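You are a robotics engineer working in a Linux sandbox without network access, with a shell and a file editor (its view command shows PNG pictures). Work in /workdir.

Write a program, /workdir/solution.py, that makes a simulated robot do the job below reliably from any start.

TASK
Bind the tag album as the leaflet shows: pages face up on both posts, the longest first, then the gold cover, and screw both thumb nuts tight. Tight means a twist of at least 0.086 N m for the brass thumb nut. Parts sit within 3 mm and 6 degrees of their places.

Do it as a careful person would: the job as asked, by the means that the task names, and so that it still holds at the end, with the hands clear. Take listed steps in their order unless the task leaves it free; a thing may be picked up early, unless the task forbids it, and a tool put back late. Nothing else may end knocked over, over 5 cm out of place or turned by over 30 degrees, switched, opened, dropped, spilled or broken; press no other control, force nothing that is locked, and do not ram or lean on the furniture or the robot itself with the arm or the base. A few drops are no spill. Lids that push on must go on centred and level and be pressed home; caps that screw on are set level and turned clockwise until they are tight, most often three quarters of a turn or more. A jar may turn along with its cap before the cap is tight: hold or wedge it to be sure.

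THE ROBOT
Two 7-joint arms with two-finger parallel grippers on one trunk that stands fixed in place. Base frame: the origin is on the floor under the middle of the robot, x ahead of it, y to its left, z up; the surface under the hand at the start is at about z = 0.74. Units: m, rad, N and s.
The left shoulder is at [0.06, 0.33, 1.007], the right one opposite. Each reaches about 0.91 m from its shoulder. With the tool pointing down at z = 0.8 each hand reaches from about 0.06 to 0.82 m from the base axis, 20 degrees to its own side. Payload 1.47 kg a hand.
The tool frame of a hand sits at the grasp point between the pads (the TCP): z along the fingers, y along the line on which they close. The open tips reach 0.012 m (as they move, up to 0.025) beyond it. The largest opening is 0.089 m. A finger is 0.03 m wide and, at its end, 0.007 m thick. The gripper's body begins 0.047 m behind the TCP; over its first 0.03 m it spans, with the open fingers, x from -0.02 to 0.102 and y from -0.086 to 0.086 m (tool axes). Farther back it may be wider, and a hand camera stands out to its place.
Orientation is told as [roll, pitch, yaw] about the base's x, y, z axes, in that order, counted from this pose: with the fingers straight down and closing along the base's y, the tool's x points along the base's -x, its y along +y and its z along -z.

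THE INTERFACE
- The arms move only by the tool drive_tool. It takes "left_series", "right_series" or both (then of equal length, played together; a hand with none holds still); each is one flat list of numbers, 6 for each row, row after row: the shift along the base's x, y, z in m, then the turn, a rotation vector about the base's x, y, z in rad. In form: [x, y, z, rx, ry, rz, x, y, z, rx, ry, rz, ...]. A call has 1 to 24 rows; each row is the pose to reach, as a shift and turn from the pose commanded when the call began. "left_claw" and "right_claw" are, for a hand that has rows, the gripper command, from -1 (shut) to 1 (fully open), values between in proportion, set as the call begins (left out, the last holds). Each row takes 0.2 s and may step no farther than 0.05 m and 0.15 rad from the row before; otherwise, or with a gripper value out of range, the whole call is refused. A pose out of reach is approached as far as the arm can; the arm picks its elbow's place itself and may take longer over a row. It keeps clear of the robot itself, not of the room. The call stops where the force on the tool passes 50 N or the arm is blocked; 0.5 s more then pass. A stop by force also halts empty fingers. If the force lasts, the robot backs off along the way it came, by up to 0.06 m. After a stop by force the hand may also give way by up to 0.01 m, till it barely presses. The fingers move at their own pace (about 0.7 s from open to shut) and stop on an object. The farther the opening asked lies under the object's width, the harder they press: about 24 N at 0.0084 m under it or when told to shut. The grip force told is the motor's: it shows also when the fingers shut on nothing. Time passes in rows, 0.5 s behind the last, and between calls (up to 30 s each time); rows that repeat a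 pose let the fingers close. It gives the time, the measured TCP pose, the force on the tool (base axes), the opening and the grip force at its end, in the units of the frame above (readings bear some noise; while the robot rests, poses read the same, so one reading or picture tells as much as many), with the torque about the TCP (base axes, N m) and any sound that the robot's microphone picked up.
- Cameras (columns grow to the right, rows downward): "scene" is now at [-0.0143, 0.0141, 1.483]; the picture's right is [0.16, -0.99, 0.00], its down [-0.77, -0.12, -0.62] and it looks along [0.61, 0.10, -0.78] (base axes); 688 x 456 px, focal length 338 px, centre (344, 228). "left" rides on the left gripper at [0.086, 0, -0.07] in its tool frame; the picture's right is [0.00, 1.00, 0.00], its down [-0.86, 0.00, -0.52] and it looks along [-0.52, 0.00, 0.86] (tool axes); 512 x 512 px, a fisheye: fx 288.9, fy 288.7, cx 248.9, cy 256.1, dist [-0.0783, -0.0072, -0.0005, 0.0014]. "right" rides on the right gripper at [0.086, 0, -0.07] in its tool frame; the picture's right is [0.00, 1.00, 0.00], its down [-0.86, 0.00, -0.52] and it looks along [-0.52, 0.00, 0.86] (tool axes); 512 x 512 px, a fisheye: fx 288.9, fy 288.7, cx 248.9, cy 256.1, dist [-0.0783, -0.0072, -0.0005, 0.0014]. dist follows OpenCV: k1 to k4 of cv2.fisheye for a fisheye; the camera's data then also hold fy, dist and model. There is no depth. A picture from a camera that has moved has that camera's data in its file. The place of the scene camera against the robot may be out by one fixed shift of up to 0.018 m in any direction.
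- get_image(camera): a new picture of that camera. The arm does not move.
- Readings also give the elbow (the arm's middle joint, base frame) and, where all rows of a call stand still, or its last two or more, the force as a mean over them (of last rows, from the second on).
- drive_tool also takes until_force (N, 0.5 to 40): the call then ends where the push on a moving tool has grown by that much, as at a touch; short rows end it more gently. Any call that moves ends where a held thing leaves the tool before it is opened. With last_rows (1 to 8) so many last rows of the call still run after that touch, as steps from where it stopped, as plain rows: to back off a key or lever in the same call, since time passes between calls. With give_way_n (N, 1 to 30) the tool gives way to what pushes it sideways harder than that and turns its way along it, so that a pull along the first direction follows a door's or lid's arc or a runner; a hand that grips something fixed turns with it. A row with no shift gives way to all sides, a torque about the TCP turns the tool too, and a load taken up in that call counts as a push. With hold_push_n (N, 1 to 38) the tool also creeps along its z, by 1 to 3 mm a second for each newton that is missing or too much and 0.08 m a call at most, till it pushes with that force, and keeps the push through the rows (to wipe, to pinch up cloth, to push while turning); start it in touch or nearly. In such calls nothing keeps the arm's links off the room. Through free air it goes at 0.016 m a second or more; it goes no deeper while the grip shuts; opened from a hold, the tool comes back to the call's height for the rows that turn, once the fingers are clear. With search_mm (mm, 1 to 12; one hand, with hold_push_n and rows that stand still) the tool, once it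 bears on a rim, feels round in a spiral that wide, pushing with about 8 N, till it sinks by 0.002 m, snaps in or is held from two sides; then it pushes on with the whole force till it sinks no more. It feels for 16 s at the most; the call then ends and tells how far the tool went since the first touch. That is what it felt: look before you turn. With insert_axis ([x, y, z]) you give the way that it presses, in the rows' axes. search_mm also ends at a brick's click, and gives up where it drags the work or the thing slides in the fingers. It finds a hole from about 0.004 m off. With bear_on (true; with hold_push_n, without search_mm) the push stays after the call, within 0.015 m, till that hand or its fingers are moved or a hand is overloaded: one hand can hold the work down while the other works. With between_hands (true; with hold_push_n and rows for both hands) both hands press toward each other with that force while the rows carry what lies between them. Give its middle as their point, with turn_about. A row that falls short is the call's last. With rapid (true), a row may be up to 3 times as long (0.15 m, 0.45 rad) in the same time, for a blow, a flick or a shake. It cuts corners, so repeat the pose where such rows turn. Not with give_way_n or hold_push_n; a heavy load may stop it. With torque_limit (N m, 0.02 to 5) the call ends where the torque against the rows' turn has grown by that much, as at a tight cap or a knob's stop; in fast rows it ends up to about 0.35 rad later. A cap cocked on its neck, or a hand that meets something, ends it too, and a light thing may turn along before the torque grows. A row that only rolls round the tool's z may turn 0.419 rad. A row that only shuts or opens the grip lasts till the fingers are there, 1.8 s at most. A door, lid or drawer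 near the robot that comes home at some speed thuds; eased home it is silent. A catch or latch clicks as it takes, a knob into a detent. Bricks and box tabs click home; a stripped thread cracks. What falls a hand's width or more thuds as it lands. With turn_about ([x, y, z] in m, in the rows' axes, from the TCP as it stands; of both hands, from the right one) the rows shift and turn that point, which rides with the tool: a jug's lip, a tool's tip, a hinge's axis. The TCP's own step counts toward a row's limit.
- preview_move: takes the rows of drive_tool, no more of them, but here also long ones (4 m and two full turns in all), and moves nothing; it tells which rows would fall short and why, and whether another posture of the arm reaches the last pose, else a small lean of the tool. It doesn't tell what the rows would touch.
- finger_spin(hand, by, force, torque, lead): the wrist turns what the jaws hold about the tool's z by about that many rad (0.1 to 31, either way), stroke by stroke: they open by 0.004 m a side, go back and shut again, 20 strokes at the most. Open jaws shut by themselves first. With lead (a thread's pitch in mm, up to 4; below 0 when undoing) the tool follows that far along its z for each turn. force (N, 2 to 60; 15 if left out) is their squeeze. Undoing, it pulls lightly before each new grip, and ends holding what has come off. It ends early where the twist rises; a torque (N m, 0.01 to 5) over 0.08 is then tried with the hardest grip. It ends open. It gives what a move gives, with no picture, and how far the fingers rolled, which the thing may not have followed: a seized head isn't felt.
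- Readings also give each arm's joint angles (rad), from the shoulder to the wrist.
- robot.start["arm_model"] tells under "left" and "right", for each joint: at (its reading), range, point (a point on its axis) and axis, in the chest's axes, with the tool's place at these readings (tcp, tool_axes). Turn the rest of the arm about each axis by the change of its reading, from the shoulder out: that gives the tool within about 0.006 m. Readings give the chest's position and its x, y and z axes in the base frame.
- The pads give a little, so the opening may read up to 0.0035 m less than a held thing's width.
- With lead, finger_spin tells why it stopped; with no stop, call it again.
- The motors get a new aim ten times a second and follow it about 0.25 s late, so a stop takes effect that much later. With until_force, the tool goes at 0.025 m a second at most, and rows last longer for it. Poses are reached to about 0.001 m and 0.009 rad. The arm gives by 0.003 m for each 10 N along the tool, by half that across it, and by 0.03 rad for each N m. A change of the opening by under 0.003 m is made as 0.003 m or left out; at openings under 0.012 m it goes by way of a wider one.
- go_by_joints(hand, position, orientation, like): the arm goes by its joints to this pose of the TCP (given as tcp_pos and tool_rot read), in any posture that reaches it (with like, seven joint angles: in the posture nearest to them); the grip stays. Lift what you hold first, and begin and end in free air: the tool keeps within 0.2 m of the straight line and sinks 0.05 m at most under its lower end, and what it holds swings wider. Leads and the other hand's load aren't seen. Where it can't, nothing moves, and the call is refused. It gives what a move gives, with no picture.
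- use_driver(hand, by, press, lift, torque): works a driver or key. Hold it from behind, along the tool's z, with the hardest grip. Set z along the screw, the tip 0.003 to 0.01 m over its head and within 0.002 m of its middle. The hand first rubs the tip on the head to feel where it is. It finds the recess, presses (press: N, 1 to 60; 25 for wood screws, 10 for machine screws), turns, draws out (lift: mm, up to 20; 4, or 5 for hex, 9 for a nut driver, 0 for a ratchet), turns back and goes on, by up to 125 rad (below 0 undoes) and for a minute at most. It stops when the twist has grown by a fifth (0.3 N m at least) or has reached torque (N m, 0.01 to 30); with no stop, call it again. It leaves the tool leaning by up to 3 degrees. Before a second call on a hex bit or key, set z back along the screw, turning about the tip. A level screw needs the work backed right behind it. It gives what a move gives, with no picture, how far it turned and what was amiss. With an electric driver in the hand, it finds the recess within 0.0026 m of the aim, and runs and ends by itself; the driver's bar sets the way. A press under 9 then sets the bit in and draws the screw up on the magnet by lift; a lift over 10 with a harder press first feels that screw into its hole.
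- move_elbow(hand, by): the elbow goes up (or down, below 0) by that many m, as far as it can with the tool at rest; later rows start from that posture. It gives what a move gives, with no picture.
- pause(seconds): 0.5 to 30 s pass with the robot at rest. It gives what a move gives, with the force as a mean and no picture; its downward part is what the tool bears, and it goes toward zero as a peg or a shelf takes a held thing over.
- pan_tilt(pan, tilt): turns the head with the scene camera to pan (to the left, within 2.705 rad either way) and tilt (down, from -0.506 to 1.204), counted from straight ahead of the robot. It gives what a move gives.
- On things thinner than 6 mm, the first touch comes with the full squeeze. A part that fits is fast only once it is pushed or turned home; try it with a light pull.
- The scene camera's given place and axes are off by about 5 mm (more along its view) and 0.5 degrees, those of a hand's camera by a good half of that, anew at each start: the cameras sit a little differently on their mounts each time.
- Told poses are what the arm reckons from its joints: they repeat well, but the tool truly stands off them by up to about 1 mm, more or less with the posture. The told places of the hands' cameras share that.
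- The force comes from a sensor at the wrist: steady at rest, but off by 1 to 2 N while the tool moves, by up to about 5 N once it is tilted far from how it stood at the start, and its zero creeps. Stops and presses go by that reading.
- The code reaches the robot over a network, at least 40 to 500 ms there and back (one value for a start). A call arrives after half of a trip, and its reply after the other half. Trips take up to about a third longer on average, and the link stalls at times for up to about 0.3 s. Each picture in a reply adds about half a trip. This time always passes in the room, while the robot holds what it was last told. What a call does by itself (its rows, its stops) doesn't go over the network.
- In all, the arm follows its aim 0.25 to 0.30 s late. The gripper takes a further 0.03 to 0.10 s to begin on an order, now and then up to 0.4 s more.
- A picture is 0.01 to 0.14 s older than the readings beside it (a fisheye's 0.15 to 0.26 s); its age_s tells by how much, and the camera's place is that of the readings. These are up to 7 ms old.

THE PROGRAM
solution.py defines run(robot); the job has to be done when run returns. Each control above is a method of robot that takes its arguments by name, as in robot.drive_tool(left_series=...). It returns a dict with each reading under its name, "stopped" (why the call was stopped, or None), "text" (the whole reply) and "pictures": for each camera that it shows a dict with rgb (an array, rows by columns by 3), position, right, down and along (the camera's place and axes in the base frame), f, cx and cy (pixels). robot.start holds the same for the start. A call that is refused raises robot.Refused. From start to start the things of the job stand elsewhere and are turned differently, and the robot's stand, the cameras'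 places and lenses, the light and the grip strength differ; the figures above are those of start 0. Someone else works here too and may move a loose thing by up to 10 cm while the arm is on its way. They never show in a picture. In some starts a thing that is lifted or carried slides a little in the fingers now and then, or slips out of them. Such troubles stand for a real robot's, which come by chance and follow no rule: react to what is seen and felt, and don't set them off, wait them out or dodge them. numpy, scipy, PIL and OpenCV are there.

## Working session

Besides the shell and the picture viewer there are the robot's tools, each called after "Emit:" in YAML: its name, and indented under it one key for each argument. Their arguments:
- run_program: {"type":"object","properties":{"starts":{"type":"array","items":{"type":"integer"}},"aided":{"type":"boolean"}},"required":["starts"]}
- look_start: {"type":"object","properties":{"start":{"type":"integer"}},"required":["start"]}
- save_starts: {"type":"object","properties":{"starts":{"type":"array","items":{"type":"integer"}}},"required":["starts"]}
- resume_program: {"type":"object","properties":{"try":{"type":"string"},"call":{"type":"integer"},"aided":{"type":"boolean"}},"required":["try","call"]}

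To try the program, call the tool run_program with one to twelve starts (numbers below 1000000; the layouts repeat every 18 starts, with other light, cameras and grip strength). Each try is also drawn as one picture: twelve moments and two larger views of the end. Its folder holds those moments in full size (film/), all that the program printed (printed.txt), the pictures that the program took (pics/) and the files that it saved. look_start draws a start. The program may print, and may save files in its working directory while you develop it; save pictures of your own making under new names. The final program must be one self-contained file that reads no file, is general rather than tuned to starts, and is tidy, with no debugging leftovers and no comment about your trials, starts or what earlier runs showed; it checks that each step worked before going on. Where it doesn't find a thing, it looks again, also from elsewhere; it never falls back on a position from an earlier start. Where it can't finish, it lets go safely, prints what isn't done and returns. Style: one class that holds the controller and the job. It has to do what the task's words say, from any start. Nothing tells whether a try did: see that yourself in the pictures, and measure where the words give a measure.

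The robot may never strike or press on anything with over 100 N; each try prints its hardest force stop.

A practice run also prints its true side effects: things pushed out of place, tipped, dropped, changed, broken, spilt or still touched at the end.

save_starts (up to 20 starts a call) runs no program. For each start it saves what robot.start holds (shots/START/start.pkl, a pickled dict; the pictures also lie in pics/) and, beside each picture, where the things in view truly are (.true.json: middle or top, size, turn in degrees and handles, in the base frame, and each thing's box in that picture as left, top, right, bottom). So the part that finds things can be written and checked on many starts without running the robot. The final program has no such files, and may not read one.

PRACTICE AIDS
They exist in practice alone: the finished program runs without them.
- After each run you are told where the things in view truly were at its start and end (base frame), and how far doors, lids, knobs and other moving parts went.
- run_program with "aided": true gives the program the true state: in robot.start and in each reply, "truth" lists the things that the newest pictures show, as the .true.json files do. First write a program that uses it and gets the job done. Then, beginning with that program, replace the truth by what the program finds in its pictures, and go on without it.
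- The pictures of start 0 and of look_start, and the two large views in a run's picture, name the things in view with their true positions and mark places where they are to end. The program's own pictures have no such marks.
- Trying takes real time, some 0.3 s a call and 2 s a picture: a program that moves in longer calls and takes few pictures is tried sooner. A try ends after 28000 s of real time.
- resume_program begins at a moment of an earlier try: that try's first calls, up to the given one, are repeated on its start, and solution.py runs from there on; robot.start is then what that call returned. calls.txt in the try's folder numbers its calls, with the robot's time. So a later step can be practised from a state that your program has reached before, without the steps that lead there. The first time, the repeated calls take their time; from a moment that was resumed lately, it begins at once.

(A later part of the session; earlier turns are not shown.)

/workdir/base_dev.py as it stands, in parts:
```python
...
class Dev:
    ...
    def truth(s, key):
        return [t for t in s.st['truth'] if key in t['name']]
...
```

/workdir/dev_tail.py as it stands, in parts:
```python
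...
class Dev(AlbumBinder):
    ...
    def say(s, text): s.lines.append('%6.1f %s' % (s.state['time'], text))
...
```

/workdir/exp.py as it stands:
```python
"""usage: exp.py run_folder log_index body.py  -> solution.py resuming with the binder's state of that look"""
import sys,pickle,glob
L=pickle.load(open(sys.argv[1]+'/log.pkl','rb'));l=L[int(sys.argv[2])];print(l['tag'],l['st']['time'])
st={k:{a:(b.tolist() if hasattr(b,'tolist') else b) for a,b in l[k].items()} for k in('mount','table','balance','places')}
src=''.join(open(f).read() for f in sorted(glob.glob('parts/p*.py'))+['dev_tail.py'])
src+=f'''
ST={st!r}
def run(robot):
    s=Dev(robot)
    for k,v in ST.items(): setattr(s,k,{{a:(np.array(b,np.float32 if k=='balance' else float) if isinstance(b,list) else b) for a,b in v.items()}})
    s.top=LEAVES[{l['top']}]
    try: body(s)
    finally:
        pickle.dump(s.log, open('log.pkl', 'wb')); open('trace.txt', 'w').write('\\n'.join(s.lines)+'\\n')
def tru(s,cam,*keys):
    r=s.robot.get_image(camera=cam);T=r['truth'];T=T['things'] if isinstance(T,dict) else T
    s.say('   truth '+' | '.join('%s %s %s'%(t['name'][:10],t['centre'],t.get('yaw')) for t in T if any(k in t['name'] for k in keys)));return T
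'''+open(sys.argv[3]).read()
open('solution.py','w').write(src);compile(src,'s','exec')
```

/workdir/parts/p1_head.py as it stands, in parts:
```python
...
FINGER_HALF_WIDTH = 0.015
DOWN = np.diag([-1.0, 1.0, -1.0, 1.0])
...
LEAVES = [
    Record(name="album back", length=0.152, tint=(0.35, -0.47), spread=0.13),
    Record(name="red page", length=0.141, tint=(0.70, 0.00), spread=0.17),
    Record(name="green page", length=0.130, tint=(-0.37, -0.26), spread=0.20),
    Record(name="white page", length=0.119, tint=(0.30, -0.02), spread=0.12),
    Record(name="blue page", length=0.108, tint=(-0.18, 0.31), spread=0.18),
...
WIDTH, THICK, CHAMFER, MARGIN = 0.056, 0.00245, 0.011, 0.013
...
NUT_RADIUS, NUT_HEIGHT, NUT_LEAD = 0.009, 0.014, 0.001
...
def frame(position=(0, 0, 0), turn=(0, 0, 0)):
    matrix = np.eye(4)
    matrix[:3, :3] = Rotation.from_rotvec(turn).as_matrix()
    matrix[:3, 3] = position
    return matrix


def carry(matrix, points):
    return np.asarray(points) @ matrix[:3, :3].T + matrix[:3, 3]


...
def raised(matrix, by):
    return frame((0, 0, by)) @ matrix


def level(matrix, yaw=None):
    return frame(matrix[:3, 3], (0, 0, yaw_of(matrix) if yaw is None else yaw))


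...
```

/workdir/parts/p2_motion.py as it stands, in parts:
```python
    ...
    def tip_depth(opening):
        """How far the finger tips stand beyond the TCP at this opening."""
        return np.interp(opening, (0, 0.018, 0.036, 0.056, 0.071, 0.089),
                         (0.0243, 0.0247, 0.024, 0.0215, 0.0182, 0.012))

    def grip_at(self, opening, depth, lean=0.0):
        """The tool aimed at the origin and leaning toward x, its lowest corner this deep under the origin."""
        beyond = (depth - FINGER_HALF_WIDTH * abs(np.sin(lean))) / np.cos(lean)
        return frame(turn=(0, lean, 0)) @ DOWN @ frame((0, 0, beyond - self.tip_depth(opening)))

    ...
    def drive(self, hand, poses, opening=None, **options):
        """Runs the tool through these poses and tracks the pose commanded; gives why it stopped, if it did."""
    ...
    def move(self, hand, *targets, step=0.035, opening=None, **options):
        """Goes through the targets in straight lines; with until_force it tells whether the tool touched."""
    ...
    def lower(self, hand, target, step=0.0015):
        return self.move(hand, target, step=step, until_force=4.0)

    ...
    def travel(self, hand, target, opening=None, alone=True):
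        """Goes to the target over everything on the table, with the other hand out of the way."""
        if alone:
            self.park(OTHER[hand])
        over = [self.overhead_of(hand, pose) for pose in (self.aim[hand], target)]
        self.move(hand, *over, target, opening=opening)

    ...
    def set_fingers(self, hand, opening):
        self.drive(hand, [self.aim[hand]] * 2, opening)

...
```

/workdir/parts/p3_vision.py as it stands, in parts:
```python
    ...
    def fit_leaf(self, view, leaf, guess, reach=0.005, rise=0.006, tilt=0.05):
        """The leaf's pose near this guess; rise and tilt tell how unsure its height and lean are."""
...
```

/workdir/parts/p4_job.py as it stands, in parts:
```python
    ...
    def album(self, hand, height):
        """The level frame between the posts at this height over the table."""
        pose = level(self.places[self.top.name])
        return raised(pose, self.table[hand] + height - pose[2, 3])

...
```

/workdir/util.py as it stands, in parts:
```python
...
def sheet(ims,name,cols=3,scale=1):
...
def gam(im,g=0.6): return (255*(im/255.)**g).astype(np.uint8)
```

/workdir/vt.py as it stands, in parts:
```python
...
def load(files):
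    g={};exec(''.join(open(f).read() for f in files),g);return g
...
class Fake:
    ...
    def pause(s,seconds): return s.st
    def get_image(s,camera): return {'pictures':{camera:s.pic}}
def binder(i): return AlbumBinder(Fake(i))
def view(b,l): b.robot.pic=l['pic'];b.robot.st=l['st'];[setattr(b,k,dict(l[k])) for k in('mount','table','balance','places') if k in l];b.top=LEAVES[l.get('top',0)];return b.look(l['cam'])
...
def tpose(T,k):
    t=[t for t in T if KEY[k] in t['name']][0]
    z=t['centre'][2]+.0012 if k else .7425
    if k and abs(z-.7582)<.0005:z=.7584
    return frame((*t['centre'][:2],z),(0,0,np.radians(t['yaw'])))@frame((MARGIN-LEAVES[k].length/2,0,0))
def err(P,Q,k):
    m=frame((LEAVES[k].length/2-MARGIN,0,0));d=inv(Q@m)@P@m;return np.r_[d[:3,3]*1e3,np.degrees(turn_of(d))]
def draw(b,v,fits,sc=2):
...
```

```bash
cd /workdir; python3 summ.py 011 | grep -v "missed its post\|not found" | cut -c1-260; grep "stroke" runs/011_start100/trace.txt | tail -9 | cut -c1-150
```

```text
011_start100 t=967.2 | red:r -13 | green:l -11 | white:l -9 | blue:r -9 | pink:l -4 | gold:r -2 | thumb:r | thumb:l c(q0.96 s0.59 -0.2 0.2) set-1.7 p5.3 37.97Tz-0.10g26! 41.62Tz-0.14g27! 45.17Tz0.09g25 
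    **598.8 #45 SETBACK the thumb nut did not screw down** | thumb:l c(q0.94 s0.61 0.0 0.2) set8.5 p-0.2 p0.1 
011_start101 t=815.9 | red:r -14 | green:l -11 | white:l -9 | blue:r -6 | pink:l -4 | gold:r -2 | thumb:l 
    **312.0 #42 SETBACK the grasp missed** | thumb:l c(q0.88 s0.45 -4.3 -0.3) set4.8 p0.3 p0.2 
    **595.8 #52 SETBACK the thumb nut did not screw down** | thumb:l 0.30 | thumb:l c(q0.92 s0.60 -0.2 0.3) set8.8 p0.2 p0.1 
011_start102 t=377.9 
    **113.7 #14 SETBACK the views of the red page do not agree** 
    **167.2 #23 SETBACK the views of the red page do not agree** 
    **220.5 #32 SETBACK the views of the red page do not agree** 
    **272.6 #41 SETBACK the views of the red page do not agree** 
    **325.2 #50 SETBACK the views of the red page do not agree** 
    **377.9 #59 SETBACK the views of the red page do not agree**
011_start103 t=917.0 | red:r -13 | green:l -12 | white:l -9 | blue:r -7 | pink:l -5 | gold:r -3 | thumb:l c(q0.98 s0.59 0.5 0.3) set-2.8 p4.6 8.17Tz-0.02g28 36.24Tz-0.04g28! 36.25Tz-0.08g28! | thumb:r | thumb:l c(q0.92 s0.59 -0.5 0.3) set-1.3 p4.7 45.92Tz0.11g
    **656.8 #50 SETBACK the thumb nut did not screw down** [#53 thumb lost] [#61 thumb lost] 
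011_start104 t=792.3 | red:r -14 | green:l -12 | white:l -9 | blue:r -6 | pink:l -5 | gold:r -1 | thumb:l c(q0.90 s0.57 -0.5 0.3) set-1.4 p4.4 42.35Tz-0.04g28! 45.91Tz0.12g28 
    **469.6 #43 SETBACK the thumb nut did not screw down** | thumb:l c(q0.85 s0.57 0.3 0.3) set7.6 p-0.0 p0.0 
011_start105 t=779.8 | red:r -14 | green:l -12 | white:l -10 | blue:r -7 | pink:l -4 | gold:r -2 | thumb:l c(q0.92 s0.59 0.3 0.2) set-1.9 p4.1 41.48Tz-0.04g28! 43.16Tz-0.06g28! 46.96Tz0.10g28 
    **465.4 #43 SETBACK the thumb nut did not screw down** | thumb:l c(q0.94 s0.61 0.7 0.2) set8.1 p-0.3 p0.2 
011_start106 t=753.5 | red:r -14 | green:l -1 | white:l -9 | blue:r -6 | pink:l -5 | gold:r -2 | thumb:r 
    **301.2 #42 SETBACK the grasp missed** | thumb:l c(q1.00 s0.61 -0.2 0.0) set-1.9 p5.7 37.85Tz-0.11g28! 44.16Tz-0.16g28! 45.36Tz0.00g28 
    **499.7 #47 SETBACK the thumb nut did not screw down** | thumb:l c(q1.00 s0.61 -0.2 -0.0) set8.5 p0.2 p0.3 
011_start107 t=789.5 | red:r -13 | green:l 0.20 -9 | white:l 0.20 -7 | blue:r -8 | pink:l 0.20 -2 | gold:r -2 | thumb:l c(q1.00 s0.60 0.0 0.2) set-0.9 p5.8 46.38Tz0.09g28 
    **452.8 #43 SETBACK the thumb nut did not screw down** | thumb:r | thumb:l c(q0.96 s0.59 0.5 0.2) set8.4 p0.0 p0.0 
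011_start109 t=788.5 | red:r -14 | green:l -11 | white:l -9 | blue:r -7 | pink:l -5 | gold:r -1 | thumb:r | thumb:l c(q0.88 s0.52 0.0 0.3) set-0.9 p3.8 40.0Tz-0.04g28! 44.13Tz-0.10g28! 45.33Tz0.10g28 
    **480.4 #44 SETBACK the thumb nut did not screw down** | thumb:l c(q0.90 s0.53 -0.3 0.2) set9.4 p0.1 p0.4 
011_start110 t=878.3 | red:r -13 | green:l -12 | white:l -8 | blue:r -8 | pink:l -5 | gold:r -2 | thumb:r 0.15 | thumb:l c(q1.00 s0.62 0.2 -0.0) set-1.5 p3.0 39.88Tz-0.05g28! 46.94Tz0.06g28 
    **545.9 #44 SETBACK the thumb nut did not screw down** | thumb:l c(q1.00 s0.61 -0.2 -0.0) set8.9 p0.1 p0.3 
    **732.1 #58 SETBACK the grasp missed** | thumb:l c(q1.00 s0.62 -0.2 0.0) set8.3 p-0.1 p0.1 
011_start111 t=766.7 | red:r <slid [ 0.15 0.23 -1.78] mm [ 1.4 0.1 -0. ] deg> -15 | green:l -11 | white:l -9 | blue:r -6 | pink:l -3 | gold:r -1 | thumb:l c(q1.00 s0.62 0.2 -0.3) set-1.9 p4.5 45.22Tz0.00g28 
    **447.9 #43 SETBACK the thumb nut did not screw down** | thumb:l c(q1.00 s0.62 0.2 -0.3) set7.7 p0.0 p0.1 
011_start112 t=1007.4 | red:r -13 | green:l -11 | white:l -9 | blue:r <slid [ 0.3 0.29 -2.03] mm [-0.2 -0.5 -0.2] deg> -7 | pink:l -4 | gold:r -1 | thumb:l 
    **324.4 #42 SETBACK the grasp missed** | thumb:l c(q0.96 s0.59 0.0 0.5) set-1.2 p4.1 11.38Tz0.00g28! 15.52Tz0.00g28 16.59Tz0.01g28! 35.41Tz0.13g28 38.34Tz0.10g28 39.23Tz0.01g28! 39.31Tz0.03g28! | thumb:l c(q0.94 s0.60 0.2 0.5) set-1.2 p2.5 16.44Tz0.01g28 3
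    **715.3 #52 SETBACK the thumb nut did not screw down** [#55 thumb lost] [#63 thumb lost] 
 535.4 stroke 32.39 | F[-0.9, 2.4, 0.1] Tz0.02 w0.0178 g27 
 543.6 stroke 34.74 | F[-1.1, 2.6, 1.1] Tz0.08 w0.0181 g27 
 551.8 stroke 37.09 | F[-0.9, 1.0, 2.2] Tz0.00 w0.0178 g27 
 559.6 stroke 37.97 | F[0.3, -0.7, 0.2] Tz-0.10 w0.0178 g26 stopped in row 5 (left hand): the torque grew by the amount 
 568.0 stroke 39.17 | F[-0.2, 0.2, 0.0] Tz0.14 w0.0181 g27 
 575.6 stroke 41.53 | F[1.2, 0.7, 0.0] Tz0.04 w0.0178 g27 
 582.7 stroke 41.62 | F[-0.6, -0.1, 0.2] Tz-0.14 w0.0178 g27 stopped in row 3 (left hand): the torque grew by the amount 
 591.0 stroke 42.81 | F[1.2, -1.8, 1.5] Tz0.15 w0.0181 g27 
 598.8 stroke 45.17 | F[1.5, -0.1, 2.4] Tz0.09 w0.0178 g25 
```

```bash
cd /workdir && for s in 101 103 104 105 106 107 109 110 111; do echo -n "$s: "; grep stroke runs/011_start$s/trace.txt | awk '$3>30 {match($0,/Tz[-0-9.]+/); printf "%s(%s%s) ", $3, substr($0,RSTART+2,RLENGTH-2), ($0~/stopped/?"!":"")}'; echo; done; awk '$1>300 && $1<560' runs/011_start112/trace.txt | cut -c1-210
```

```text
101: 31.9(-0.01) 34.05(0.03) 36.21(0.08) 38.36(0.09) 40.52(0.10) 42.67(0.15) 44.82(0.12) 46.97(0.16) 
103: 31.92(0.02) 34.08(0.06) 36.24(0.09) 36.24(-0.04!) 36.25(-0.08!) 31.21(0.02) 33.31(0.00) 35.41(0.14) 37.51(0.15) 39.61(0.17) 41.71(0.21) 43.81(0.20) 45.92(0.11) 
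104: 30.13(0.00) 32.5(-0.01) 34.86(0.00) 37.23(0.04) 39.6(0.04) 41.96(-0.02) 42.35(-0.04!) 43.55(0.15) 45.91(0.12) 
105: 30.5(0.00) 33.11(0.00) 35.72(0.18) 38.33(0.00) 40.94(0.07) 41.48(-0.04!) 42.68(0.13) 43.16(-0.06!) 44.35(0.05) 46.96(0.10) 
106: 30.3(-0.01) 32.67(-0.01) 35.06(0.05) 37.44(0.06) 37.85(-0.11!) 39.05(0.09) 41.43(0.07) 43.8(0.12) 44.16(-0.16!) 45.36(0.00) 
107: 32.29(0.01) 34.63(0.12) 36.98(0.15) 39.33(0.19) 41.68(0.19) 44.03(0.15) 46.38(0.09) 
109: 31.69(0.00) 34.41(0.10) 37.13(0.04) 39.85(0.13) 40.0(-0.04!) 41.19(0.02) 43.91(0.13) 44.13(-0.10!) 45.33(0.10) 
110: 31.05(0.00) 33.98(0.05) 36.92(0.18) 39.85(0.10) 39.88(-0.05!) 41.08(0.06) 44.01(0.05) 46.94(0.06) 
111: 31.62(0.02) 34.34(0.03) 37.06(0.02) 39.78(0.16) 42.5(0.03) 45.22(0.00) 
 313.1 #41 note thumb nut (array([0.4815, 0.0203, 0.7399]), array([0., 0.]))
 318.9 #42 note thumb nut (array([0.4818, 0.0205, 0.7399]), array([0., 0.]))
 318.9 take thumb nut left lean 0.00
 324.4 #42 SETBACK the grasp missed
 347.3 #45 note thumb nut (array([0.4813, 0.0886, 0.7399]), array([0., 0.]))
 352.9 #46 note thumb nut (array([0.4824, 0.0883, 0.7399]), array([0., 0.]))
 352.9 take thumb nut left lean 0.00
 358.4 took None | F[-0.2, 0.1, 0.2] Tz-0.01 w0.0176 g28 
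 361.8 nut carried q0.96 s0.59 [0.  0.5 0. ] mm [ 0. -0. -0.] deg | F[0.0, 0.2, -0.4] Tz0.00 w0.0176 g28 
 367.7    drive left gap [ 0.1  0.3 -3.8] {'until_force': 4.0} F[0.1, 0.1, 0.5] stopped in row 12 (left hand): the force on the tool changed by as much as was asked; the commanded pose now lies on the row's lin
 367.7 nut set [-0.08  0.27 -1.21] mm [ 0.  -0.1  0.2] deg | F[0.1, 0.1, 0.5] Tz-0.01 w0.0176 g28 stopped in row 12 (left hand): the force on the tool changed
 375.3    drive right gap [ 2.5  0.4 -3.2] {'until_force': 4.0} F[-1.3, -1.4, -0.8] stopped in row 11 (right hand): the force on the tool changed by as much as was asked; the commanded pose now lies on the row'
 381.9 pushes [ 3.31 -0.77  2.28] | F[0.4, 2.3, -0.6] Tz-0.02 w0.0176 g28 
 383.8 stroke 1.7 | F[-0.5, 0.8, -1.0] Tz0.00 w0.0176 g28 
 392.0 stroke 4.64 | F[-0.1, 3.4, 1.6] Tz0.00 w0.0179 g28 
 400.2 stroke 7.58 | F[0.8, 3.1, 0.0] Tz-0.02 w0.0176 g28 
 408.5 stroke 10.51 | F[2.0, 1.9, 0.3] Tz0.01 w0.0176 g29 
 415.7 stroke 11.38 | F[1.9, 1.6, -0.1] Tz0.00 w0.0179 g28 stopped in row 6 (left hand): the torque grew by the amount 
 423.2 stroke 12.58 | F[0.4, 1.5, 1.7] Tz-0.02 w0.0176 g28 
 430.5 stroke 15.52 | F[0.5, 2.6, 0.1] Tz0.00 w0.0176 g28 
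 436.0    drive left gap [ 0.7  2.4 -0.4] {} F[2.3, 2.5, 0.0] None
 437.9 stroke 16.59 | F[0.6, 0.5, 0.0] Tz0.01 w0.0176 g28 stopped in row 6 (left hand): the torque grew by the amount 
 442.5    drive left gap [0.3 2.  0.3] {} F[2.0, 1.8, -0.1] None
 445.9 stroke 17.79 | F[0.7, 2.0, 0.0] Tz-0.02 w0.0176 g28 
 453.2 stroke 20.73 | F[0.0, 3.7, 1.4] Tz-0.01 w0.0176 g28 
 462.1 stroke 23.67 | F[2.7, 2.3, 0.0] Tz0.01 w0.0179 g27 
 470.4 stroke 26.6 | F[0.6, 3.2, 0.1] Tz0.01 w0.0176 g28 
 478.6 stroke 29.54 | F[2.4, 3.1, -0.1] Tz0.01 w0.0176 g28 
 487.0 stroke 32.47 | F[0.3, 3.3, 0.5] Tz0.01 w0.0179 g28 
 495.6 stroke 35.41 | F[1.2, 2.0, 0.0] Tz0.13 w0.0176 g28 
 501.1    drive left gap [ 0.4  2.  -0.3] {} F[2.7, 2.5, 0.0] None
 503.9 stroke 38.34 | F[1.9, 2.6, 1.3] Tz0.10 w0.0179 g28 
 509.4    drive left gap [-0.2  2.3  0.1] {} F[2.2, 1.8, 0.5] None
 511.5 stroke 39.23 | F[0.2, -0.1, 0.0] Tz0.01 w0.0176 g28 stopped in row 5 (left hand): the torque grew by the amount 
 517.3 stroke 39.31 | F[1.6, 0.6, 0.0] Tz0.03 w0.0176 g28 stopped in row 4 (left hand): the torque grew by the amount 
 526.4    drive right gap [ 0.3 -0.5  8.5] {} F[-0.2, 0.4, 0.4] None
 539.7 #50 note thumb nut (array([ 0.4228, -0.0033,  0.7399]), array([0., 0.]))
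 545.5 #51 note thumb nut (array([ 0.4241, -0.0031,  0.7399]), array([0., 0.]))
 545.5 take thumb nut left lean 0.00
 550.6 took None | F[0.4, 0.1, 0.3] Tz0.00 w0.0176 g28 
 554.4 nut carried q0.94 s0.60 [0.17 0.5  0.  ] mm [0. 0. 0.] deg | F[0.1, 0.2, -0.3] Tz0.00 w0.0176 g28 
 559.9    drive left gap [-0.3  0.1 -3.8] {'until_force': 4.0} F[0.5, 0.1, 0.1] stopped in row 12 (left hand): the force on the tool changed by as much as was asked; the commanded pose now lies on the row's lin
 559.9 nut set [ 0.26  0.06 -1.25] mm [ 0.   0.  -0.1] deg | F[0.5, 0.1, 0.1] Tz0.00 w0.0176 g28 stopped in row 12 (left hand): the force on the tool changed
```

```bash
cd /workdir; ls runs | tail -14; awk '$1>560 && $1<730' runs/011_start112/trace.txt | cut -c1-190 | head -60; grep -n "50 N\|force on the tool pass\|passed" runs/011_start112/trace.txt | cut -c1-300
```

```text
009_start6
010_start0
011_start100
011_start101
011_start102
011_start103
011_start104
011_start105
011_start106
011_start107
011_start109
011_start110
011_start111
011_start112
 567.1    drive right gap [ 2.7  0.1 -3.3] {'until_force': 4.0} F[-1.1, -1.2, -0.9] stopped in row 11 (right hand): the force on the tool changed by as much as was asked; the commanded pose 
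 570.5    drive left gap [ 2.   0.3 -0.1] {} F[1.8, 3.2, -0.4] None
 573.7 pushes [3.65 1.17 2.67] | F[0.7, 2.6, -0.2] Tz0.00 w0.0176 g28 
 575.8 stroke 1.7 | F[0.5, 2.5, -0.9] Tz-0.01 w0.0176 g28 
 584.0 stroke 4.65 | F[1.5, 2.6, -0.2] Tz0.01 w0.0179 g28 
 592.4 stroke 7.6 | F[-0.5, 3.1, 1.6] Tz0.01 w0.0176 g28 
 600.7 stroke 10.55 | F[0.3, 3.2, 1.8] Tz0.01 w0.0179 g28 
 609.1 stroke 13.49 | F[0.3, 2.8, 1.3] Tz-0.02 w0.0176 g28 
 617.6 stroke 16.44 | F[-0.3, 3.2, 1.4] Tz0.01 w0.0179 g28 
 623.2    drive left gap [0.9 1.8 0.5] {} F[1.8, 2.4, -0.1] None
 626.0 stroke 19.38 | F[0.4, 3.0, 0.0] Tz0.00 w0.0176 g28 
 634.2 stroke 22.33 | F[-0.6, 4.5, 2.2] Tz0.00 w0.0179 g28 
 642.8 stroke 25.28 | F[-0.6, 4.1, 0.4] Tz-0.01 w0.0176 g28 
 651.2 stroke 28.23 | F[0.1, 3.0, -0.1] Tz0.00 w0.0179 g28 
 659.4 stroke 31.18 | F[-0.3, 2.7, -0.1] Tz0.00 w0.0176 g28 
 667.6 stroke 34.12 | F[-0.4, 2.9, 1.9] Tz0.06 w0.0176 g28 
 676.0    drive left gap [ 0.3 -2.8 -0.1] {'torque_limit': 0.115} F[2.3, 3.2, -0.2] None
 676.0 stroke 37.06 | F[2.3, 3.2, -0.2] Tz0.14 w0.0179 g28 
 677.3    drive left gap [ 0.3  3.4 -0.2] {} F[1.1, 1.6, -0.4] None
 681.7    drive left gap [1.  2.1 0.2] {} F[1.1, 2.8, 0.1] None
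 684.5    drive left gap [-0.3 -2.7  0. ] {'torque_limit': 0.115} F[1.3, 4.1, 0.2] None
 684.5 stroke 40.0 | F[1.3, 4.1, 0.2] Tz0.17 w0.0179 g28 
 689.1    drive left gap [-1.1 -4.1  0.1] {} F[0.2, 0.2, -0.2] stopped in row 10 (right hand): the force on the tool passed its limit at 50 N (the readings are from after the stop); the comm
 691.9 stroke 40.4 | F[-0.3, 0.0, -0.4] Tz0.00 w0.0176 g28 stopped in row 4 (left hand): the torque grew by the amount 
 699.7 stroke 41.6 | F[1.3, 0.2, -0.1] Tz0.12 w0.0179 g28 
 706.9 stroke 44.55 | F[0.1, 0.8, 2.5] Tz0.17 w0.0176 g28 
 715.3    drive left gap [-0.2 -5.4 -1.1] {'torque_limit': 0.115} F[2.4, 6.0, 2.9] None
 715.3 stroke 47.49 | F[2.4, 6.0, 2.9] Tz0.26 w0.0176 g28 
 715.3 #52 SETBACK the thumb nut did not screw down
 716.7    drive left gap [0.2 4.4 0.3] {} F[1.0, 2.5, 3.1] None
 717.9    drive left gap [-0.6  2.5  0.5] {} F[0.0, 0.3, -0.3] None
 725.1    drive right gap [-1.6  2.7  4.4] {} F[-0.4, 0.2, 0.7] None
116: 689.1    drive left gap [-1.1 -4.1  0.1] {} F[0.2, 0.2, -0.2] stopped in row 10 (right hand): the force on the tool passed its limit at 50 N (the readings are from after the stop); the commanded pose is now the measured one
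```

View /workdir/runs/011_start112/film.png

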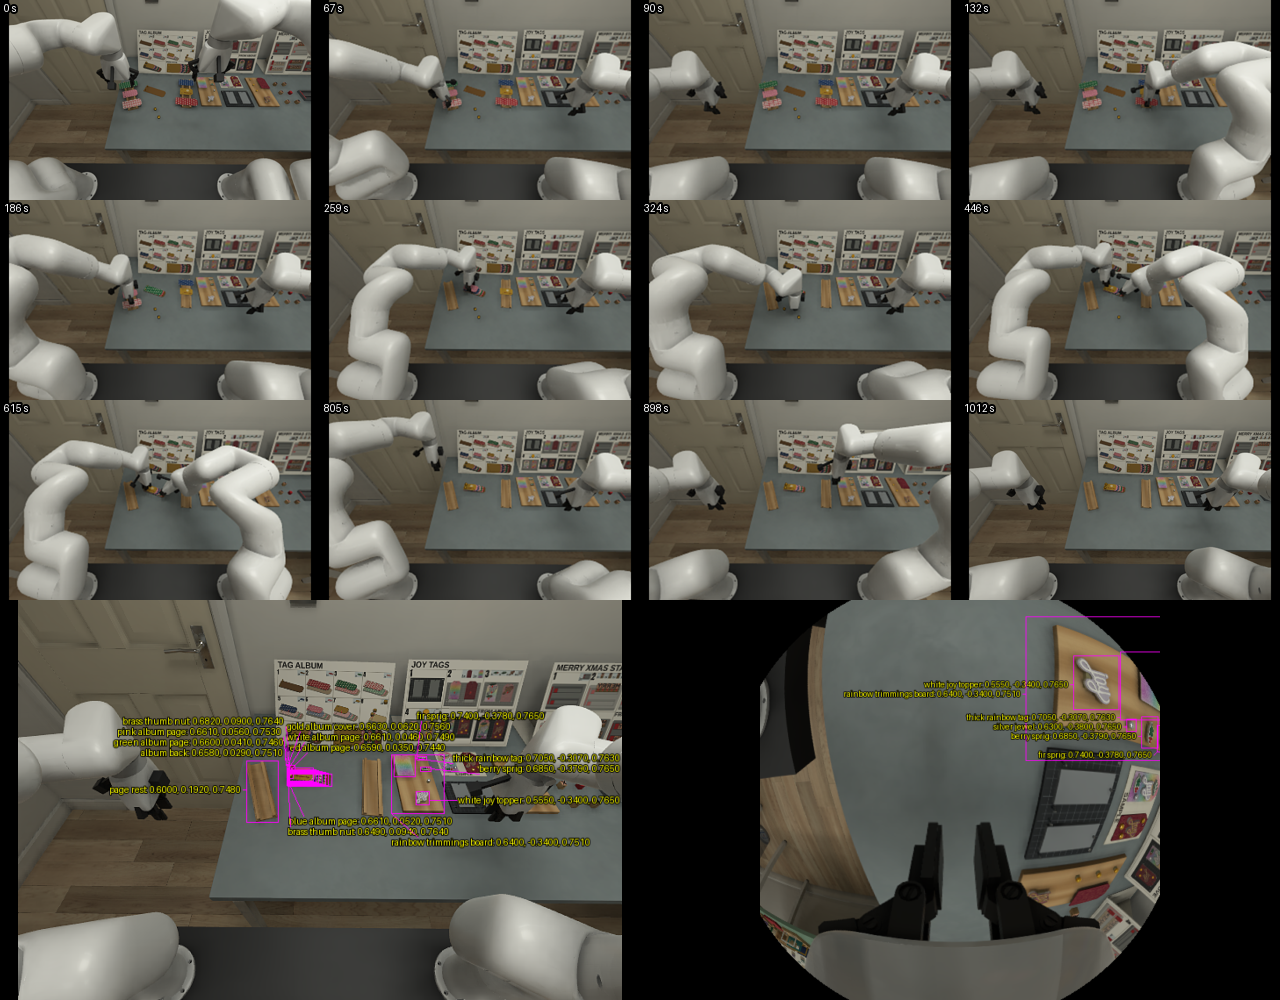

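```bash
cd /workdir && ls runs/011_start112/film; grep -c "drive left gap.*{}" runs/011_start1*/trace.txt; python3 - <<'EOF'
from util import *
import glob
F=sorted(glob.glob('runs/011_start112/film/*'))
ims=[cv2.imread(f)[...,::-1] for f in F if f.endswith('png')]
print([i.shape for i in ims][:2])
sheet([gam(ims[k][60:260,180:460],.7) for k in (7,8)],'a',2,2.4)
EOF
```

```text
00_0s.png
01_67s.png
02_90s.png
03_132s.png
04_186s.png
05_259s.png
06_324s.png
07_446s.png
08_615s.png
09_805s.png
10_898s.png
11_1012s.png
runs/011_start100/trace.txt:5
runs/011_start101/trace.txt:4
runs/011_start102/trace.txt:0
runs/011_start103/trace.txt:0
runs/011_start104/trace.txt:5
runs/011_start105/trace.txt:5
runs/011_start106/trace.txt:4
runs/011_start107/trace.txt:6
runs/011_start109/trace.txt:5
runs/011_start110/trace.txt:5
runs/011_start111/trace.txt:5
runs/011_start112/trace.txt:11
[(400, 640, 3), (400, 640, 3)]
```

View /workdir/my/a.png

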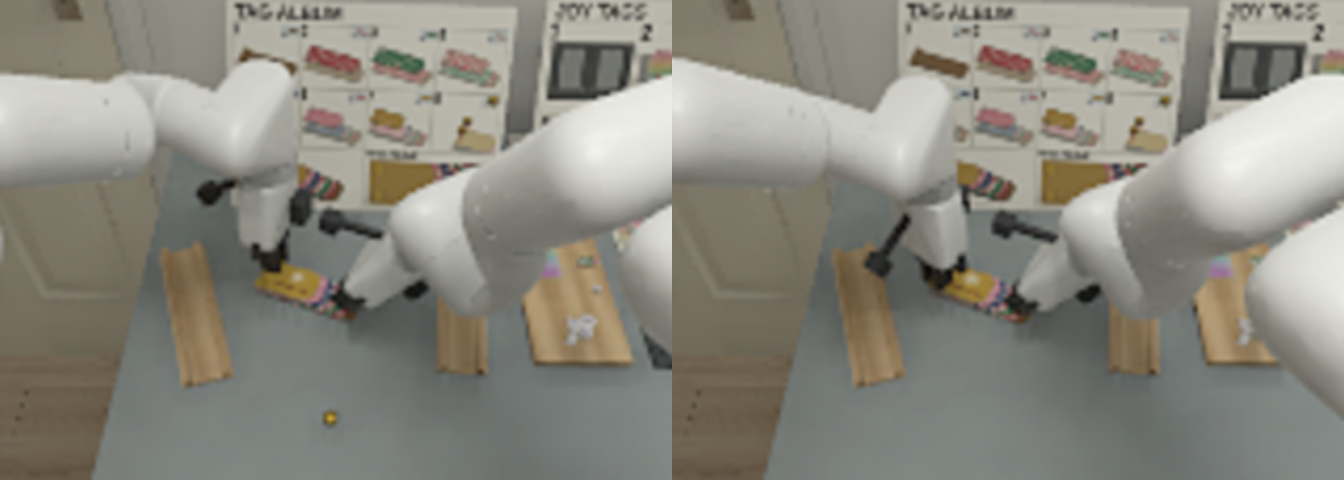

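```bash
cd /workdir && awk '$2>365 && $2<386' runs/011_start112/calls.txt; cat > e2.py <<'EOF'
def body(s):
    s.load=Record(hand='left',width=.018,home=None)
    A=s.album('left',0);R=A[:3,:3].T
    grip=frame((0,0,NUT_HEIGHT/2))@s.grip_at(.018,.004)
    nut=level(s.tool('left')@inv(grip))
    def F(tag):
        s.state=st=s.robot.pause(seconds=.5)
        s.say('%s L %s F%s Tz%.3f | R %s F%s q7 %.2f'%(tag,np.round(carry(inv(A),s.tool('left')[:3,3])*1e3,1),np.round(R@st['left_contact_force'],1),st['left_wrist_torque'][2],np.round(carry(inv(A),s.tool('right')[:3,3])*1e3,1),np.round(R@st['right_contact_force'],1),st['left_joint angles'][6]))
    F('set');tru(s,'left','back')
    s.set_fingers('left',.024);F('open')
    point = s.album("right", 2 * THICK) @ frame((LEAVES[1].length - MARGIN - 0.006, 0, 0))
    tool = point @ frame(turn=(0, 0.6, 0)) @ DOWN @ frame((FINGER_HALF_WIDTH, 0, -s.tip_depth(.018)))
    s.travel("right", raised(tool, 0.012), .018, alone=False);F('hover')
    s.lower("right", raised(tool, -0.004));F('touch')
    s.drive("right", [s.aim["right"]] * 6, hold_push_n=10, bear_on=True, insert_axis=[0, 0, -1]);F('bear');tru(s,'left','back')
    print(s.state['text'][-700:])
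    for a in (-.6,-1.2,-1.7,-1,-.3,.3,.8,1.24,.6,0):
        s.move('left',nut@frame(turn=(0,0,a))@grip);F('a %.2f'%a)
        if a in(-1.7,1.24,0): s.robot.get_image(camera='scene');s.robot.get_image(camera='right')
    tru(s,'left','back')
EOF
python3 exp.py runs/011_start112 47 e2.py
```

```text
195 367.7 s drive_tool
196 372.2 s drive_tool
197 375.3 s drive_tool
198 377.2 s drive_tool
199 378.8 s drive_tool
200 380.3 s drive_tool
201 381.9 s drive_tool
202 383.8 s drive_tool
203 385.1 s drive_tool
fasten/set_nut 361.8
```

Emit:
resume_program:
  try: "011_start112"
  call: 195
  aided: true

```text
start 112: the program ran to its end; ended at 418 s after 38 calls; force stops 0; side effects: album red is still touched; picture: runs/012_start112/film.png
truly, at the start (base frame, m): album back middle [0.634, 0.028, 0.751], turned -112.0 degrees; red album page middle [0.536, -0.18, 0.757], turned -96.0 degrees; green album page middle [0.682, 0.216, 0.757], turned -74.0 degrees; white album page middle [0.517, 0.168, 0.757], turned -74.0 degrees; blue album page middle [0.707, -0.196, 0.757], turned -96.0 degrees; pink album page middle [0.6, 0.192, 0.757], turned -74.0 degrees; gold album cover middle [0.621, -0.188, 0.757], turned -96.0 degrees; brass thumb nut middle [0.482, 0.021, 0.747], turned -97.0 degrees; brass thumb nut middle [0.424, -0.003, 0.747], turned -126.0 degrees; page rest middle [0.6, 0.192, 0.748], turned -74.0 degrees; white joy topper middle [0.555, -0.34, 0.765], turned -90.0 degrees; page rest middle [0.621, -0.188, 0.748], turned -96.0 degrees; silver jewel middle [0.63, -0.38, 0.765], turned -90.0 degrees; rainbow trimmings board middle [0.64, -0.34, 0.751], turned -90.0 degrees; thick rainbow tag middle [0.705, -0.307, 0.763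], turned -90.0 degrees
truly, at the end (base frame, m): album back middle [0.636, 0.029, 0.751], turned -112.0 degrees; red album page middle [0.638, 0.034, 0.744], turned -112.0 degrees; green album page middle [0.64, 0.039, 0.746], turned -112.0 degrees; white album page middle [0.642, 0.044, 0.749], turned -111.0 degrees; blue album page middle [0.645, 0.049, 0.751], turned -112.0 degrees; pink album page middle [0.646, 0.054, 0.754], turned -112.0 degrees; gold album cover middle [0.649, 0.058, 0.756], turned -113.0 degrees; brass thumb nut middle [0.675, 0.08, 0.769], turned -123.0 degrees; brass thumb nut middle [0.424, -0.003, 0.747], turned -126.0 degrees; page rest middle [0.6, 0.192, 0.748], turned -74.0 degrees; page rest middle [0.621, -0.188, 0.748], turned -96.0 degrees; album leaflet middle [0.909, -0.053, 0.873], turned -92.0 degrees; thick rainbow tag middle [0.705, -0.307, 0.763], turned -90.0 degrees; rainbow trimmings board middle [0.64, -0.34, 0.751], turned -90.0 degrees; white joy topper middle [0.555, -0.34, 0.765], turned -90.0 degrees; berry sprig middle [0.685, -0.379, 0.765], turned -90.0 degrees
rque: [-0.02, 0.03, -0.01]
left_width: 0.0237
left_grasp_force: 0.1
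left_joint angles: [0.073, 0.934, 0.487, 1.258, -0.445, 1.054, 1.794]
left_elbow: [0.3208, 0.2858, 1.1439]
right_tcp_pos: [0.6122, -0.0282, 0.7736]
right_tool_rot: [0.002, 0.609, -1.963]
right_contact_force: [-5.1, -3.4, 10.1]
right_mean force: [-5.28, -3.34, 10.18]
right_still pressing with: 10
right_wrist_torque: [0.25, -0.01, -0.04]
right_width: 0.0189
right_grasp_force: 1.4
right_joint angles: [0.524, 0.637, -0.08, 1.857, 1.243, 0.454, -1.806]
right_elbow: [0.249, -0.226, 1.211]
chest position: [-0.0002, -0.0001, 1.0071]
chest axes: [[1.0, 0.0, 0.0003], [0.0, 1.0, 0.0], [-0.0003, 0.0, 1.0]]
head pan, tilt: [0.007, 0.911]
```

```bash
cd /workdir && cut -c1-170 runs/012_start112/trace.txt; ls runs/012_start112/pics | tail -9; python3 - <<'EOF'
from util import *
import glob
S=sorted(glob.glob('runs/012_start112/pics/*scene.png'))[-3:]
sheet([gam(cv2.imread(f)[...,::-1][90:250,250:430],.7) for f in S],'a',3,2.6)
EOF
```

```text
 368.9 set L [ 0.3 17.1 48.7] F[-0.2 -0.2  0.4] Tz-0.010 | R [593.5 -32.1 170. ] F[-0.2  0.   0. ] q7 1.79
 368.9    truth album back [0.634, 0.028, 0.751] -113.0
 372.1 open L [ 0.3 17.2 48.7] F[-0.1 -0.  -0.1] Tz-0.010 | R [593.5 -32.1 170. ] F[-0.1 -0.3  0.2] q7 1.79
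 377.9 hover L [ 0.2 17.1 48.7] F[-0.1 -0.   0.1] Tz0.000 | R [ 1.233e+02 -1.000e-01  4.630e+01] F[ 1.2 -0.8 -1.6] q7 1.79
 381.0    drive right gap [ 2.4  0.3 -3.4] {'until_force': 4.0} F[-0.8, -1.0, -0.8] stopped in row 11 (right hand): the force on the tool changed by as much as was asked;
 382.2 touch L [ 0.3 17.2 48.7] F[-0.3  0.1  0. ] Tz0.000 | R [123.7   0.4  34.2] F[ 1.3 -0.8 -1.2] q7 1.79
 385.4 bear L [ 0.4 17.  48.9] F[-0.2  0.1  0.1] Tz-0.010 | R [123.    1.5  33.7] F[ 5.1 -3.4 10.1] q7 1.79
 385.4    truth album back [0.636, 0.029, 0.751] -112.0
 388.7 a -0.60 L [ 0.1 16.9 49. ] F[-0.1  0.1 -0.1] Tz0.000 | R [122.9   1.5  33.7] F[ 4.7 -3.2  9.9] q7 1.23
 391.7 a -1.20 L [ 0.7 16.9 49.1] F[-0.1  0.2  0.1] Tz0.000 | R [122.8   1.6  33.7] F[ 4.8 -3.3  9.9] q7 0.68
 394.5 a -1.70 L [ 0.4 17.3 48.9] F[-0.   0.1 -0.1] Tz-0.010 | R [122.8   1.5  33.7] F[ 4.1 -2.1  9.5] q7 0.20
 398.3 a -1.00 L [ 0.7 16.7 48.4] F[-0.1  0.1 -0.1] Tz0.000 | R [122.7   1.6  33.8] F[ 4.1 -2.2  9.7] q7 0.86
 401.5 a -0.30 L [ 0.8 16.8 49.1] F[-0.   0.1  0. ] Tz-0.010 | R [122.7   1.6  33.8] F[ 4.  -2.1  9.6] q7 1.51
 404.5 a 0.30 L [ 0.7 17.3 49.2] F[-0.1 -0.   0.2] Tz-0.010 | R [122.6   1.6  33.8] F[ 3.8 -2.1  9.3] q7 2.06
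 407.3 a 0.80 L [-0.1 16.8 49.1] F[-0.1  0.1  0. ] Tz0.000 | R [122.6   1.7  33.8] F[ 3.5 -1.9  9. ] q7 2.53
 410.0 a 1.24 L [ 0.1 17.2 48.9] F[-0.2 -0.1  0. ] Tz-0.010 | R [122.6   1.7  33.8] F[ 3.6 -2.1  9.2] q7 2.93
 413.6 a 0.60 L [ 0.1 17.  48.5] F[-0.2  0.1  0. ] Tz0.000 | R [122.5   1.6  33.8] F[ 3.6 -2.1  9.3] q7 2.35
 416.7 a 0.00 L [ 0.2 17.3 48.4] F[-0.   0.1  0.1] Tz0.000 | R [122.5   1.6  33.8] F[ 3.5 -1.7  9. ] q7 1.79
 416.7    truth album back [0.636, 0.029, 0.751] -112.0
261_scene.png
262_right.json
262_right.png
267_scene.json
267_scene.png
268_right.json
268_right.png
269_left.json
269_left.png
```

View /workdir/my/a.png

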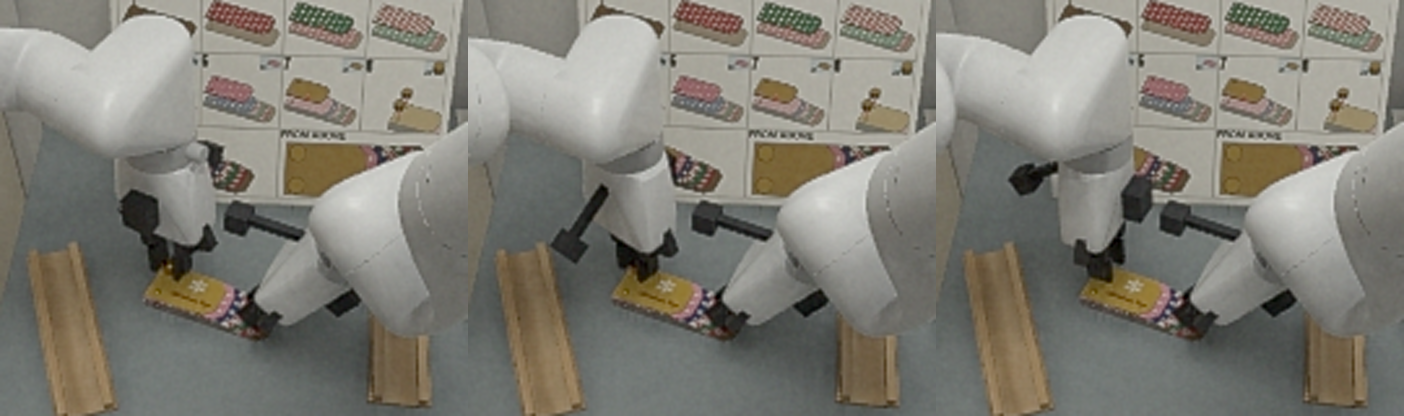

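```bash
cd /workdir && export OMP_NUM_THREADS=1 OPENBLAS_NUM_THREADS=1 && awk '$1>295 && $1<440' runs/011_start101/trace.txt | grep -v "drive " | cut -c1-150 | head -24; grep -h -B3 -A1 "grasp missed" runs/011_start{106,110}/trace.txt | cut -c1-120; grep drive runs/011_start102/trace.txt | head -3; cat > t11.py <<'EOF'
from vt import *
L=pickle.load(open('runs/011_start102/log.pkl','rb'));b=binder(102)
P=level(L[8]['places']['red page']);ims=[]
for l in L[9:15]:
    v=view(b,l);f=b.fit_leaf(v,LEAVES[1],P,.008);g=f and b.fit_leaf(v,LEAVES[1],f.pose,.003)
    print(l['tag'],f and f.quality,g and (g.quality,err(g.pose,tpose(truth(12),1),1)));ims.append(draw(b,v,[(LEAVES[1],g or f)],1))
print(err(P,tpose(truth(12),1),1))
L=pickle.load(open('runs/011_start101/log.pkl','rb'))
print([(n,l['tag']) for n,l in enumerate(L)][42:50])
sheet(ims+[gam(L[n]['pic']['rgb'],.7) for n in (46,47)],'a',4,.8)
EOF
python3 t11.py
```

```text
 301.3 #41 note thumb nut (array([0.4732, 0.0527, 0.7397]), array([0., 0.]))
 306.9 #42 note thumb nut (array([0.4739, 0.0532, 0.7397]), array([0., 0.]))
 306.9 take thumb nut left lean 0.00
 312.0 #42 SETBACK the grasp missed
 334.1 #45 note thumb nut (array([0.4994, 0.0087, 0.7397]), array([0., 0.]))
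 339.9 #46 note thumb nut (array([0.4995, 0.0093, 0.7397]), array([0., 0.]))
 339.9 take thumb nut left lean 0.00
 345.2 took None | F[0.0, 0.3, 0.4] Tz0.01 w0.0177 g24 
 348.4 nut carried q0.88 s0.45 [-4.33 -0.33  0.  ] mm [0. 0. 0.] deg | F[0.0, 0.2, -0.1] Tz0.00 w0.0177 g24 
 352.7 nut set [0.4  0.91 4.78] mm [-0.1 -0.1 -0. ] deg | F[0.4, -0.1, 0.7] Tz0.00 w0.0177 g24 stopped in row 5 (left hand): the force on the tool cha
 366.6 pushes [0.32 0.   0.16] | F[0.1, 0.2, -0.4] Tz0.00 w0.0177 g23 
 371.3 pushes [ 0.03 -0.19 -0.32] | F[0.4, -0.2, 0.4] Tz0.01 w0.0177 g24 
 371.3 #47 SETBACK the thumb nut missed its post
 401.5 #50 note thumb nut (array([0.4997, 0.009 , 0.7397]), array([0., 0.]))
 407.5 #51 note thumb nut (array([0.4997, 0.0092, 0.7397]), array([0., 0.]))
 407.5 take thumb nut left lean 0.00
 412.8 took None | F[0.3, 0.2, 0.3] Tz0.00 w0.0177 g24 
 415.9 nut carried q0.92 s0.57 [0.33 0.17 0.  ] mm [ 0.  0. -0.] deg | F[-0.2, 0.2, -0.4] Tz0.00 w0.0177 g24 
 422.1 nut set [-0.48 -0.13 -1.58] mm [-0.1 -0.1  0.1] deg | F[0.5, -0.1, 0.6] Tz0.00 w0.0177 g24 stopped in row 13 (left hand): the force on the tool
 435.7 pushes [ 2.02 -2.72 -1.2 ] | F[0.8, -1.0, -0.2] Tz-0.01 w0.0177 g24 
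 437.6 stroke 1.7 | F[0.5, 0.6, 0.0] Tz0.00 w0.0177 g24 
 286.6 #41 note thumb nut (array([ 0.6834, -0.0804,  0.7412]), array([0., 0.]))
 295.8 #42 note thumb nut (array([ 0.6829, -0.08  ,  0.7412]), array([0., 0.]))
 295.8 take thumb nut right lean 0.00
 301.2 #42 SETBACK the grasp missed
 318.5 #45 note thumb nut (array([ 0.6213, -0.1038,  0.7412]), array([0., 0.]))
--
 719.9 #57 note thumb nut (array([0.3744, 0.0026, 0.7403]), array([0., 0.]))
 726.2 #58 note thumb nut (array([0.3758, 0.0024, 0.7403]), array([0., 0.]))
 726.2 take thumb nut left lean 0.00
 732.1 #58 SETBACK the grasp missed
 756.5 #61 note thumb nut (array([ 0.4433, -0.0683,  0.74  ]), array([0., 0.]))
calibrate/calibrate 1.0 (np.float64(1.0), array([-3.57, -5.72, -0.34,  0.03,  0.35, -0.09]))
calibrate/calibrate 1.0 (np.float64(1.0), array([-5.79,  0.8 , -0.95, -0.2 ,  0.03, -0.06]))
calibrate/calibrate 0.28125 (np.float64(0.25), array([ 0.51, -0.37,  0.21, -3.25, -1.49,  7.81]))
calibrate/calibrate 1.0 (np.float64(1.0), array([-5.8 ,  1.01,  2.29,  0.02,  0.09, -0.06]))
calibrate/calibrate 1.0 (np.float64(1.0), array([-3.25, -5.76, -1.31, -0.16,  0.29, -0.1 ]))
calibrate/calibrate 1.0 (np.float64(1.0), array([-3.96, -6.  ,  1.52,  0.08,  0.2 ,  0.04]))
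[-1.58 -6.83  0.4   0.    0.   -0.09]
[(42, 'fetch_nut/close_in'), (43, 'search/look_down'), (44, 'search/look_down'), (45, 'search/look_down'), (46, 'fetch_nut/close_in'), (47, 'fasten/set_nut'), (48, 'search/look_down'), (49, 'search/look_down')]
```

View /workdir/my/a.png

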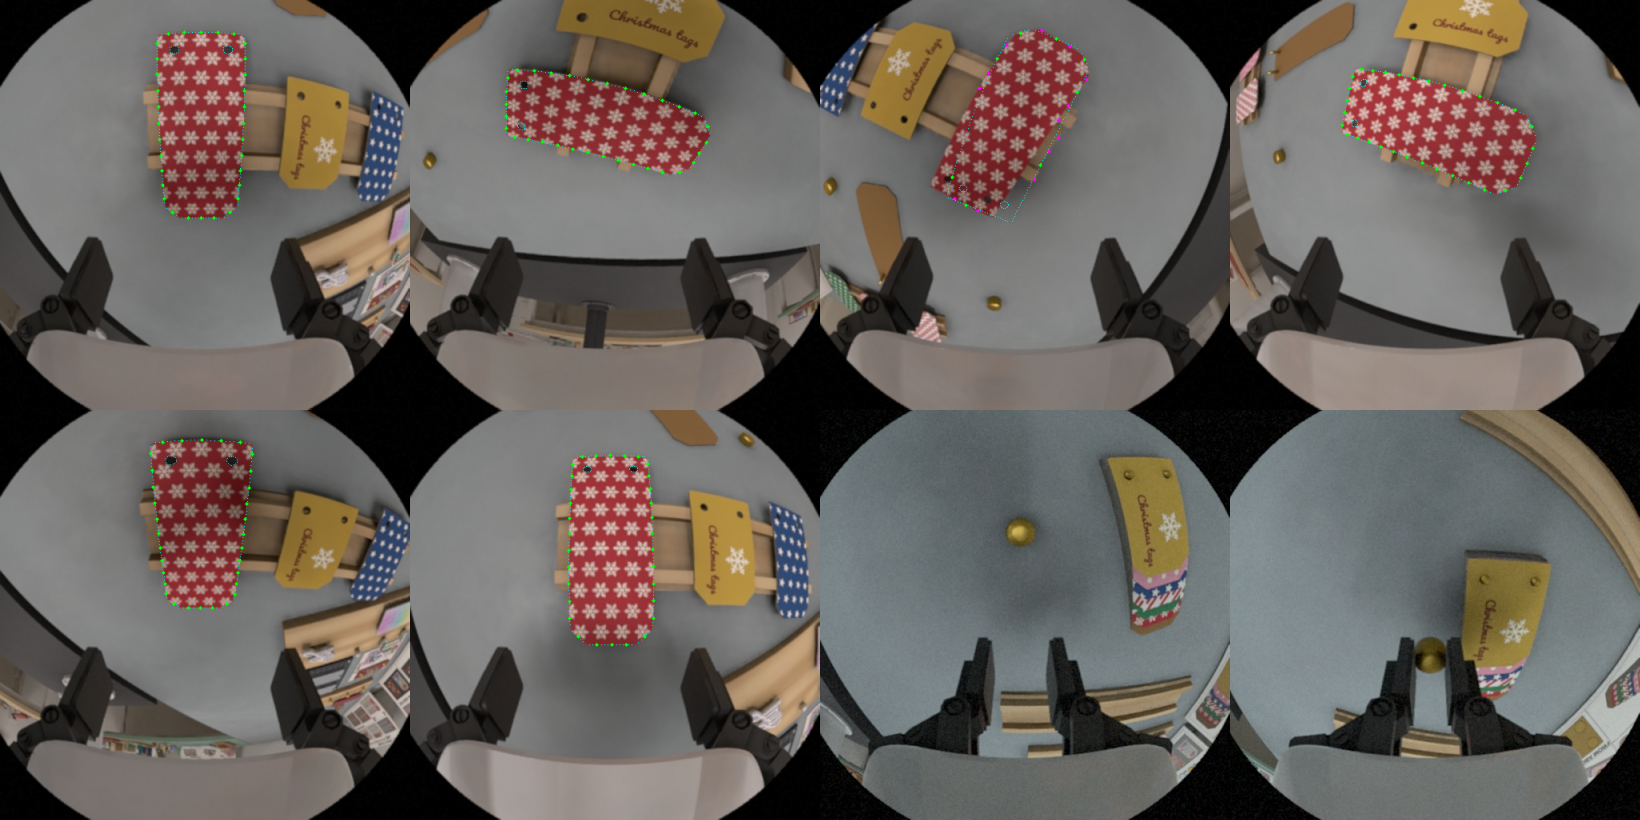

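```bash
cd /workdir && python3 - <<'EOF'
from util import *
ims=[]
for r,N in(('011_start101',None),('011_start100',None),('011_start109',None),('011_start111',None)):
    L=pickle.load(open(f'runs/{r}/log.pkl','rb'))
    for l in [l for l in L if l['tag']=='fasten/set_nut'][:2 if '101' in r else 1]:
        ims.append(gam(l['pic']['rgb'][270:345,215:290],.6))
sheet(ims,'a',5,4)
EOF
```

```text
(no output)
```

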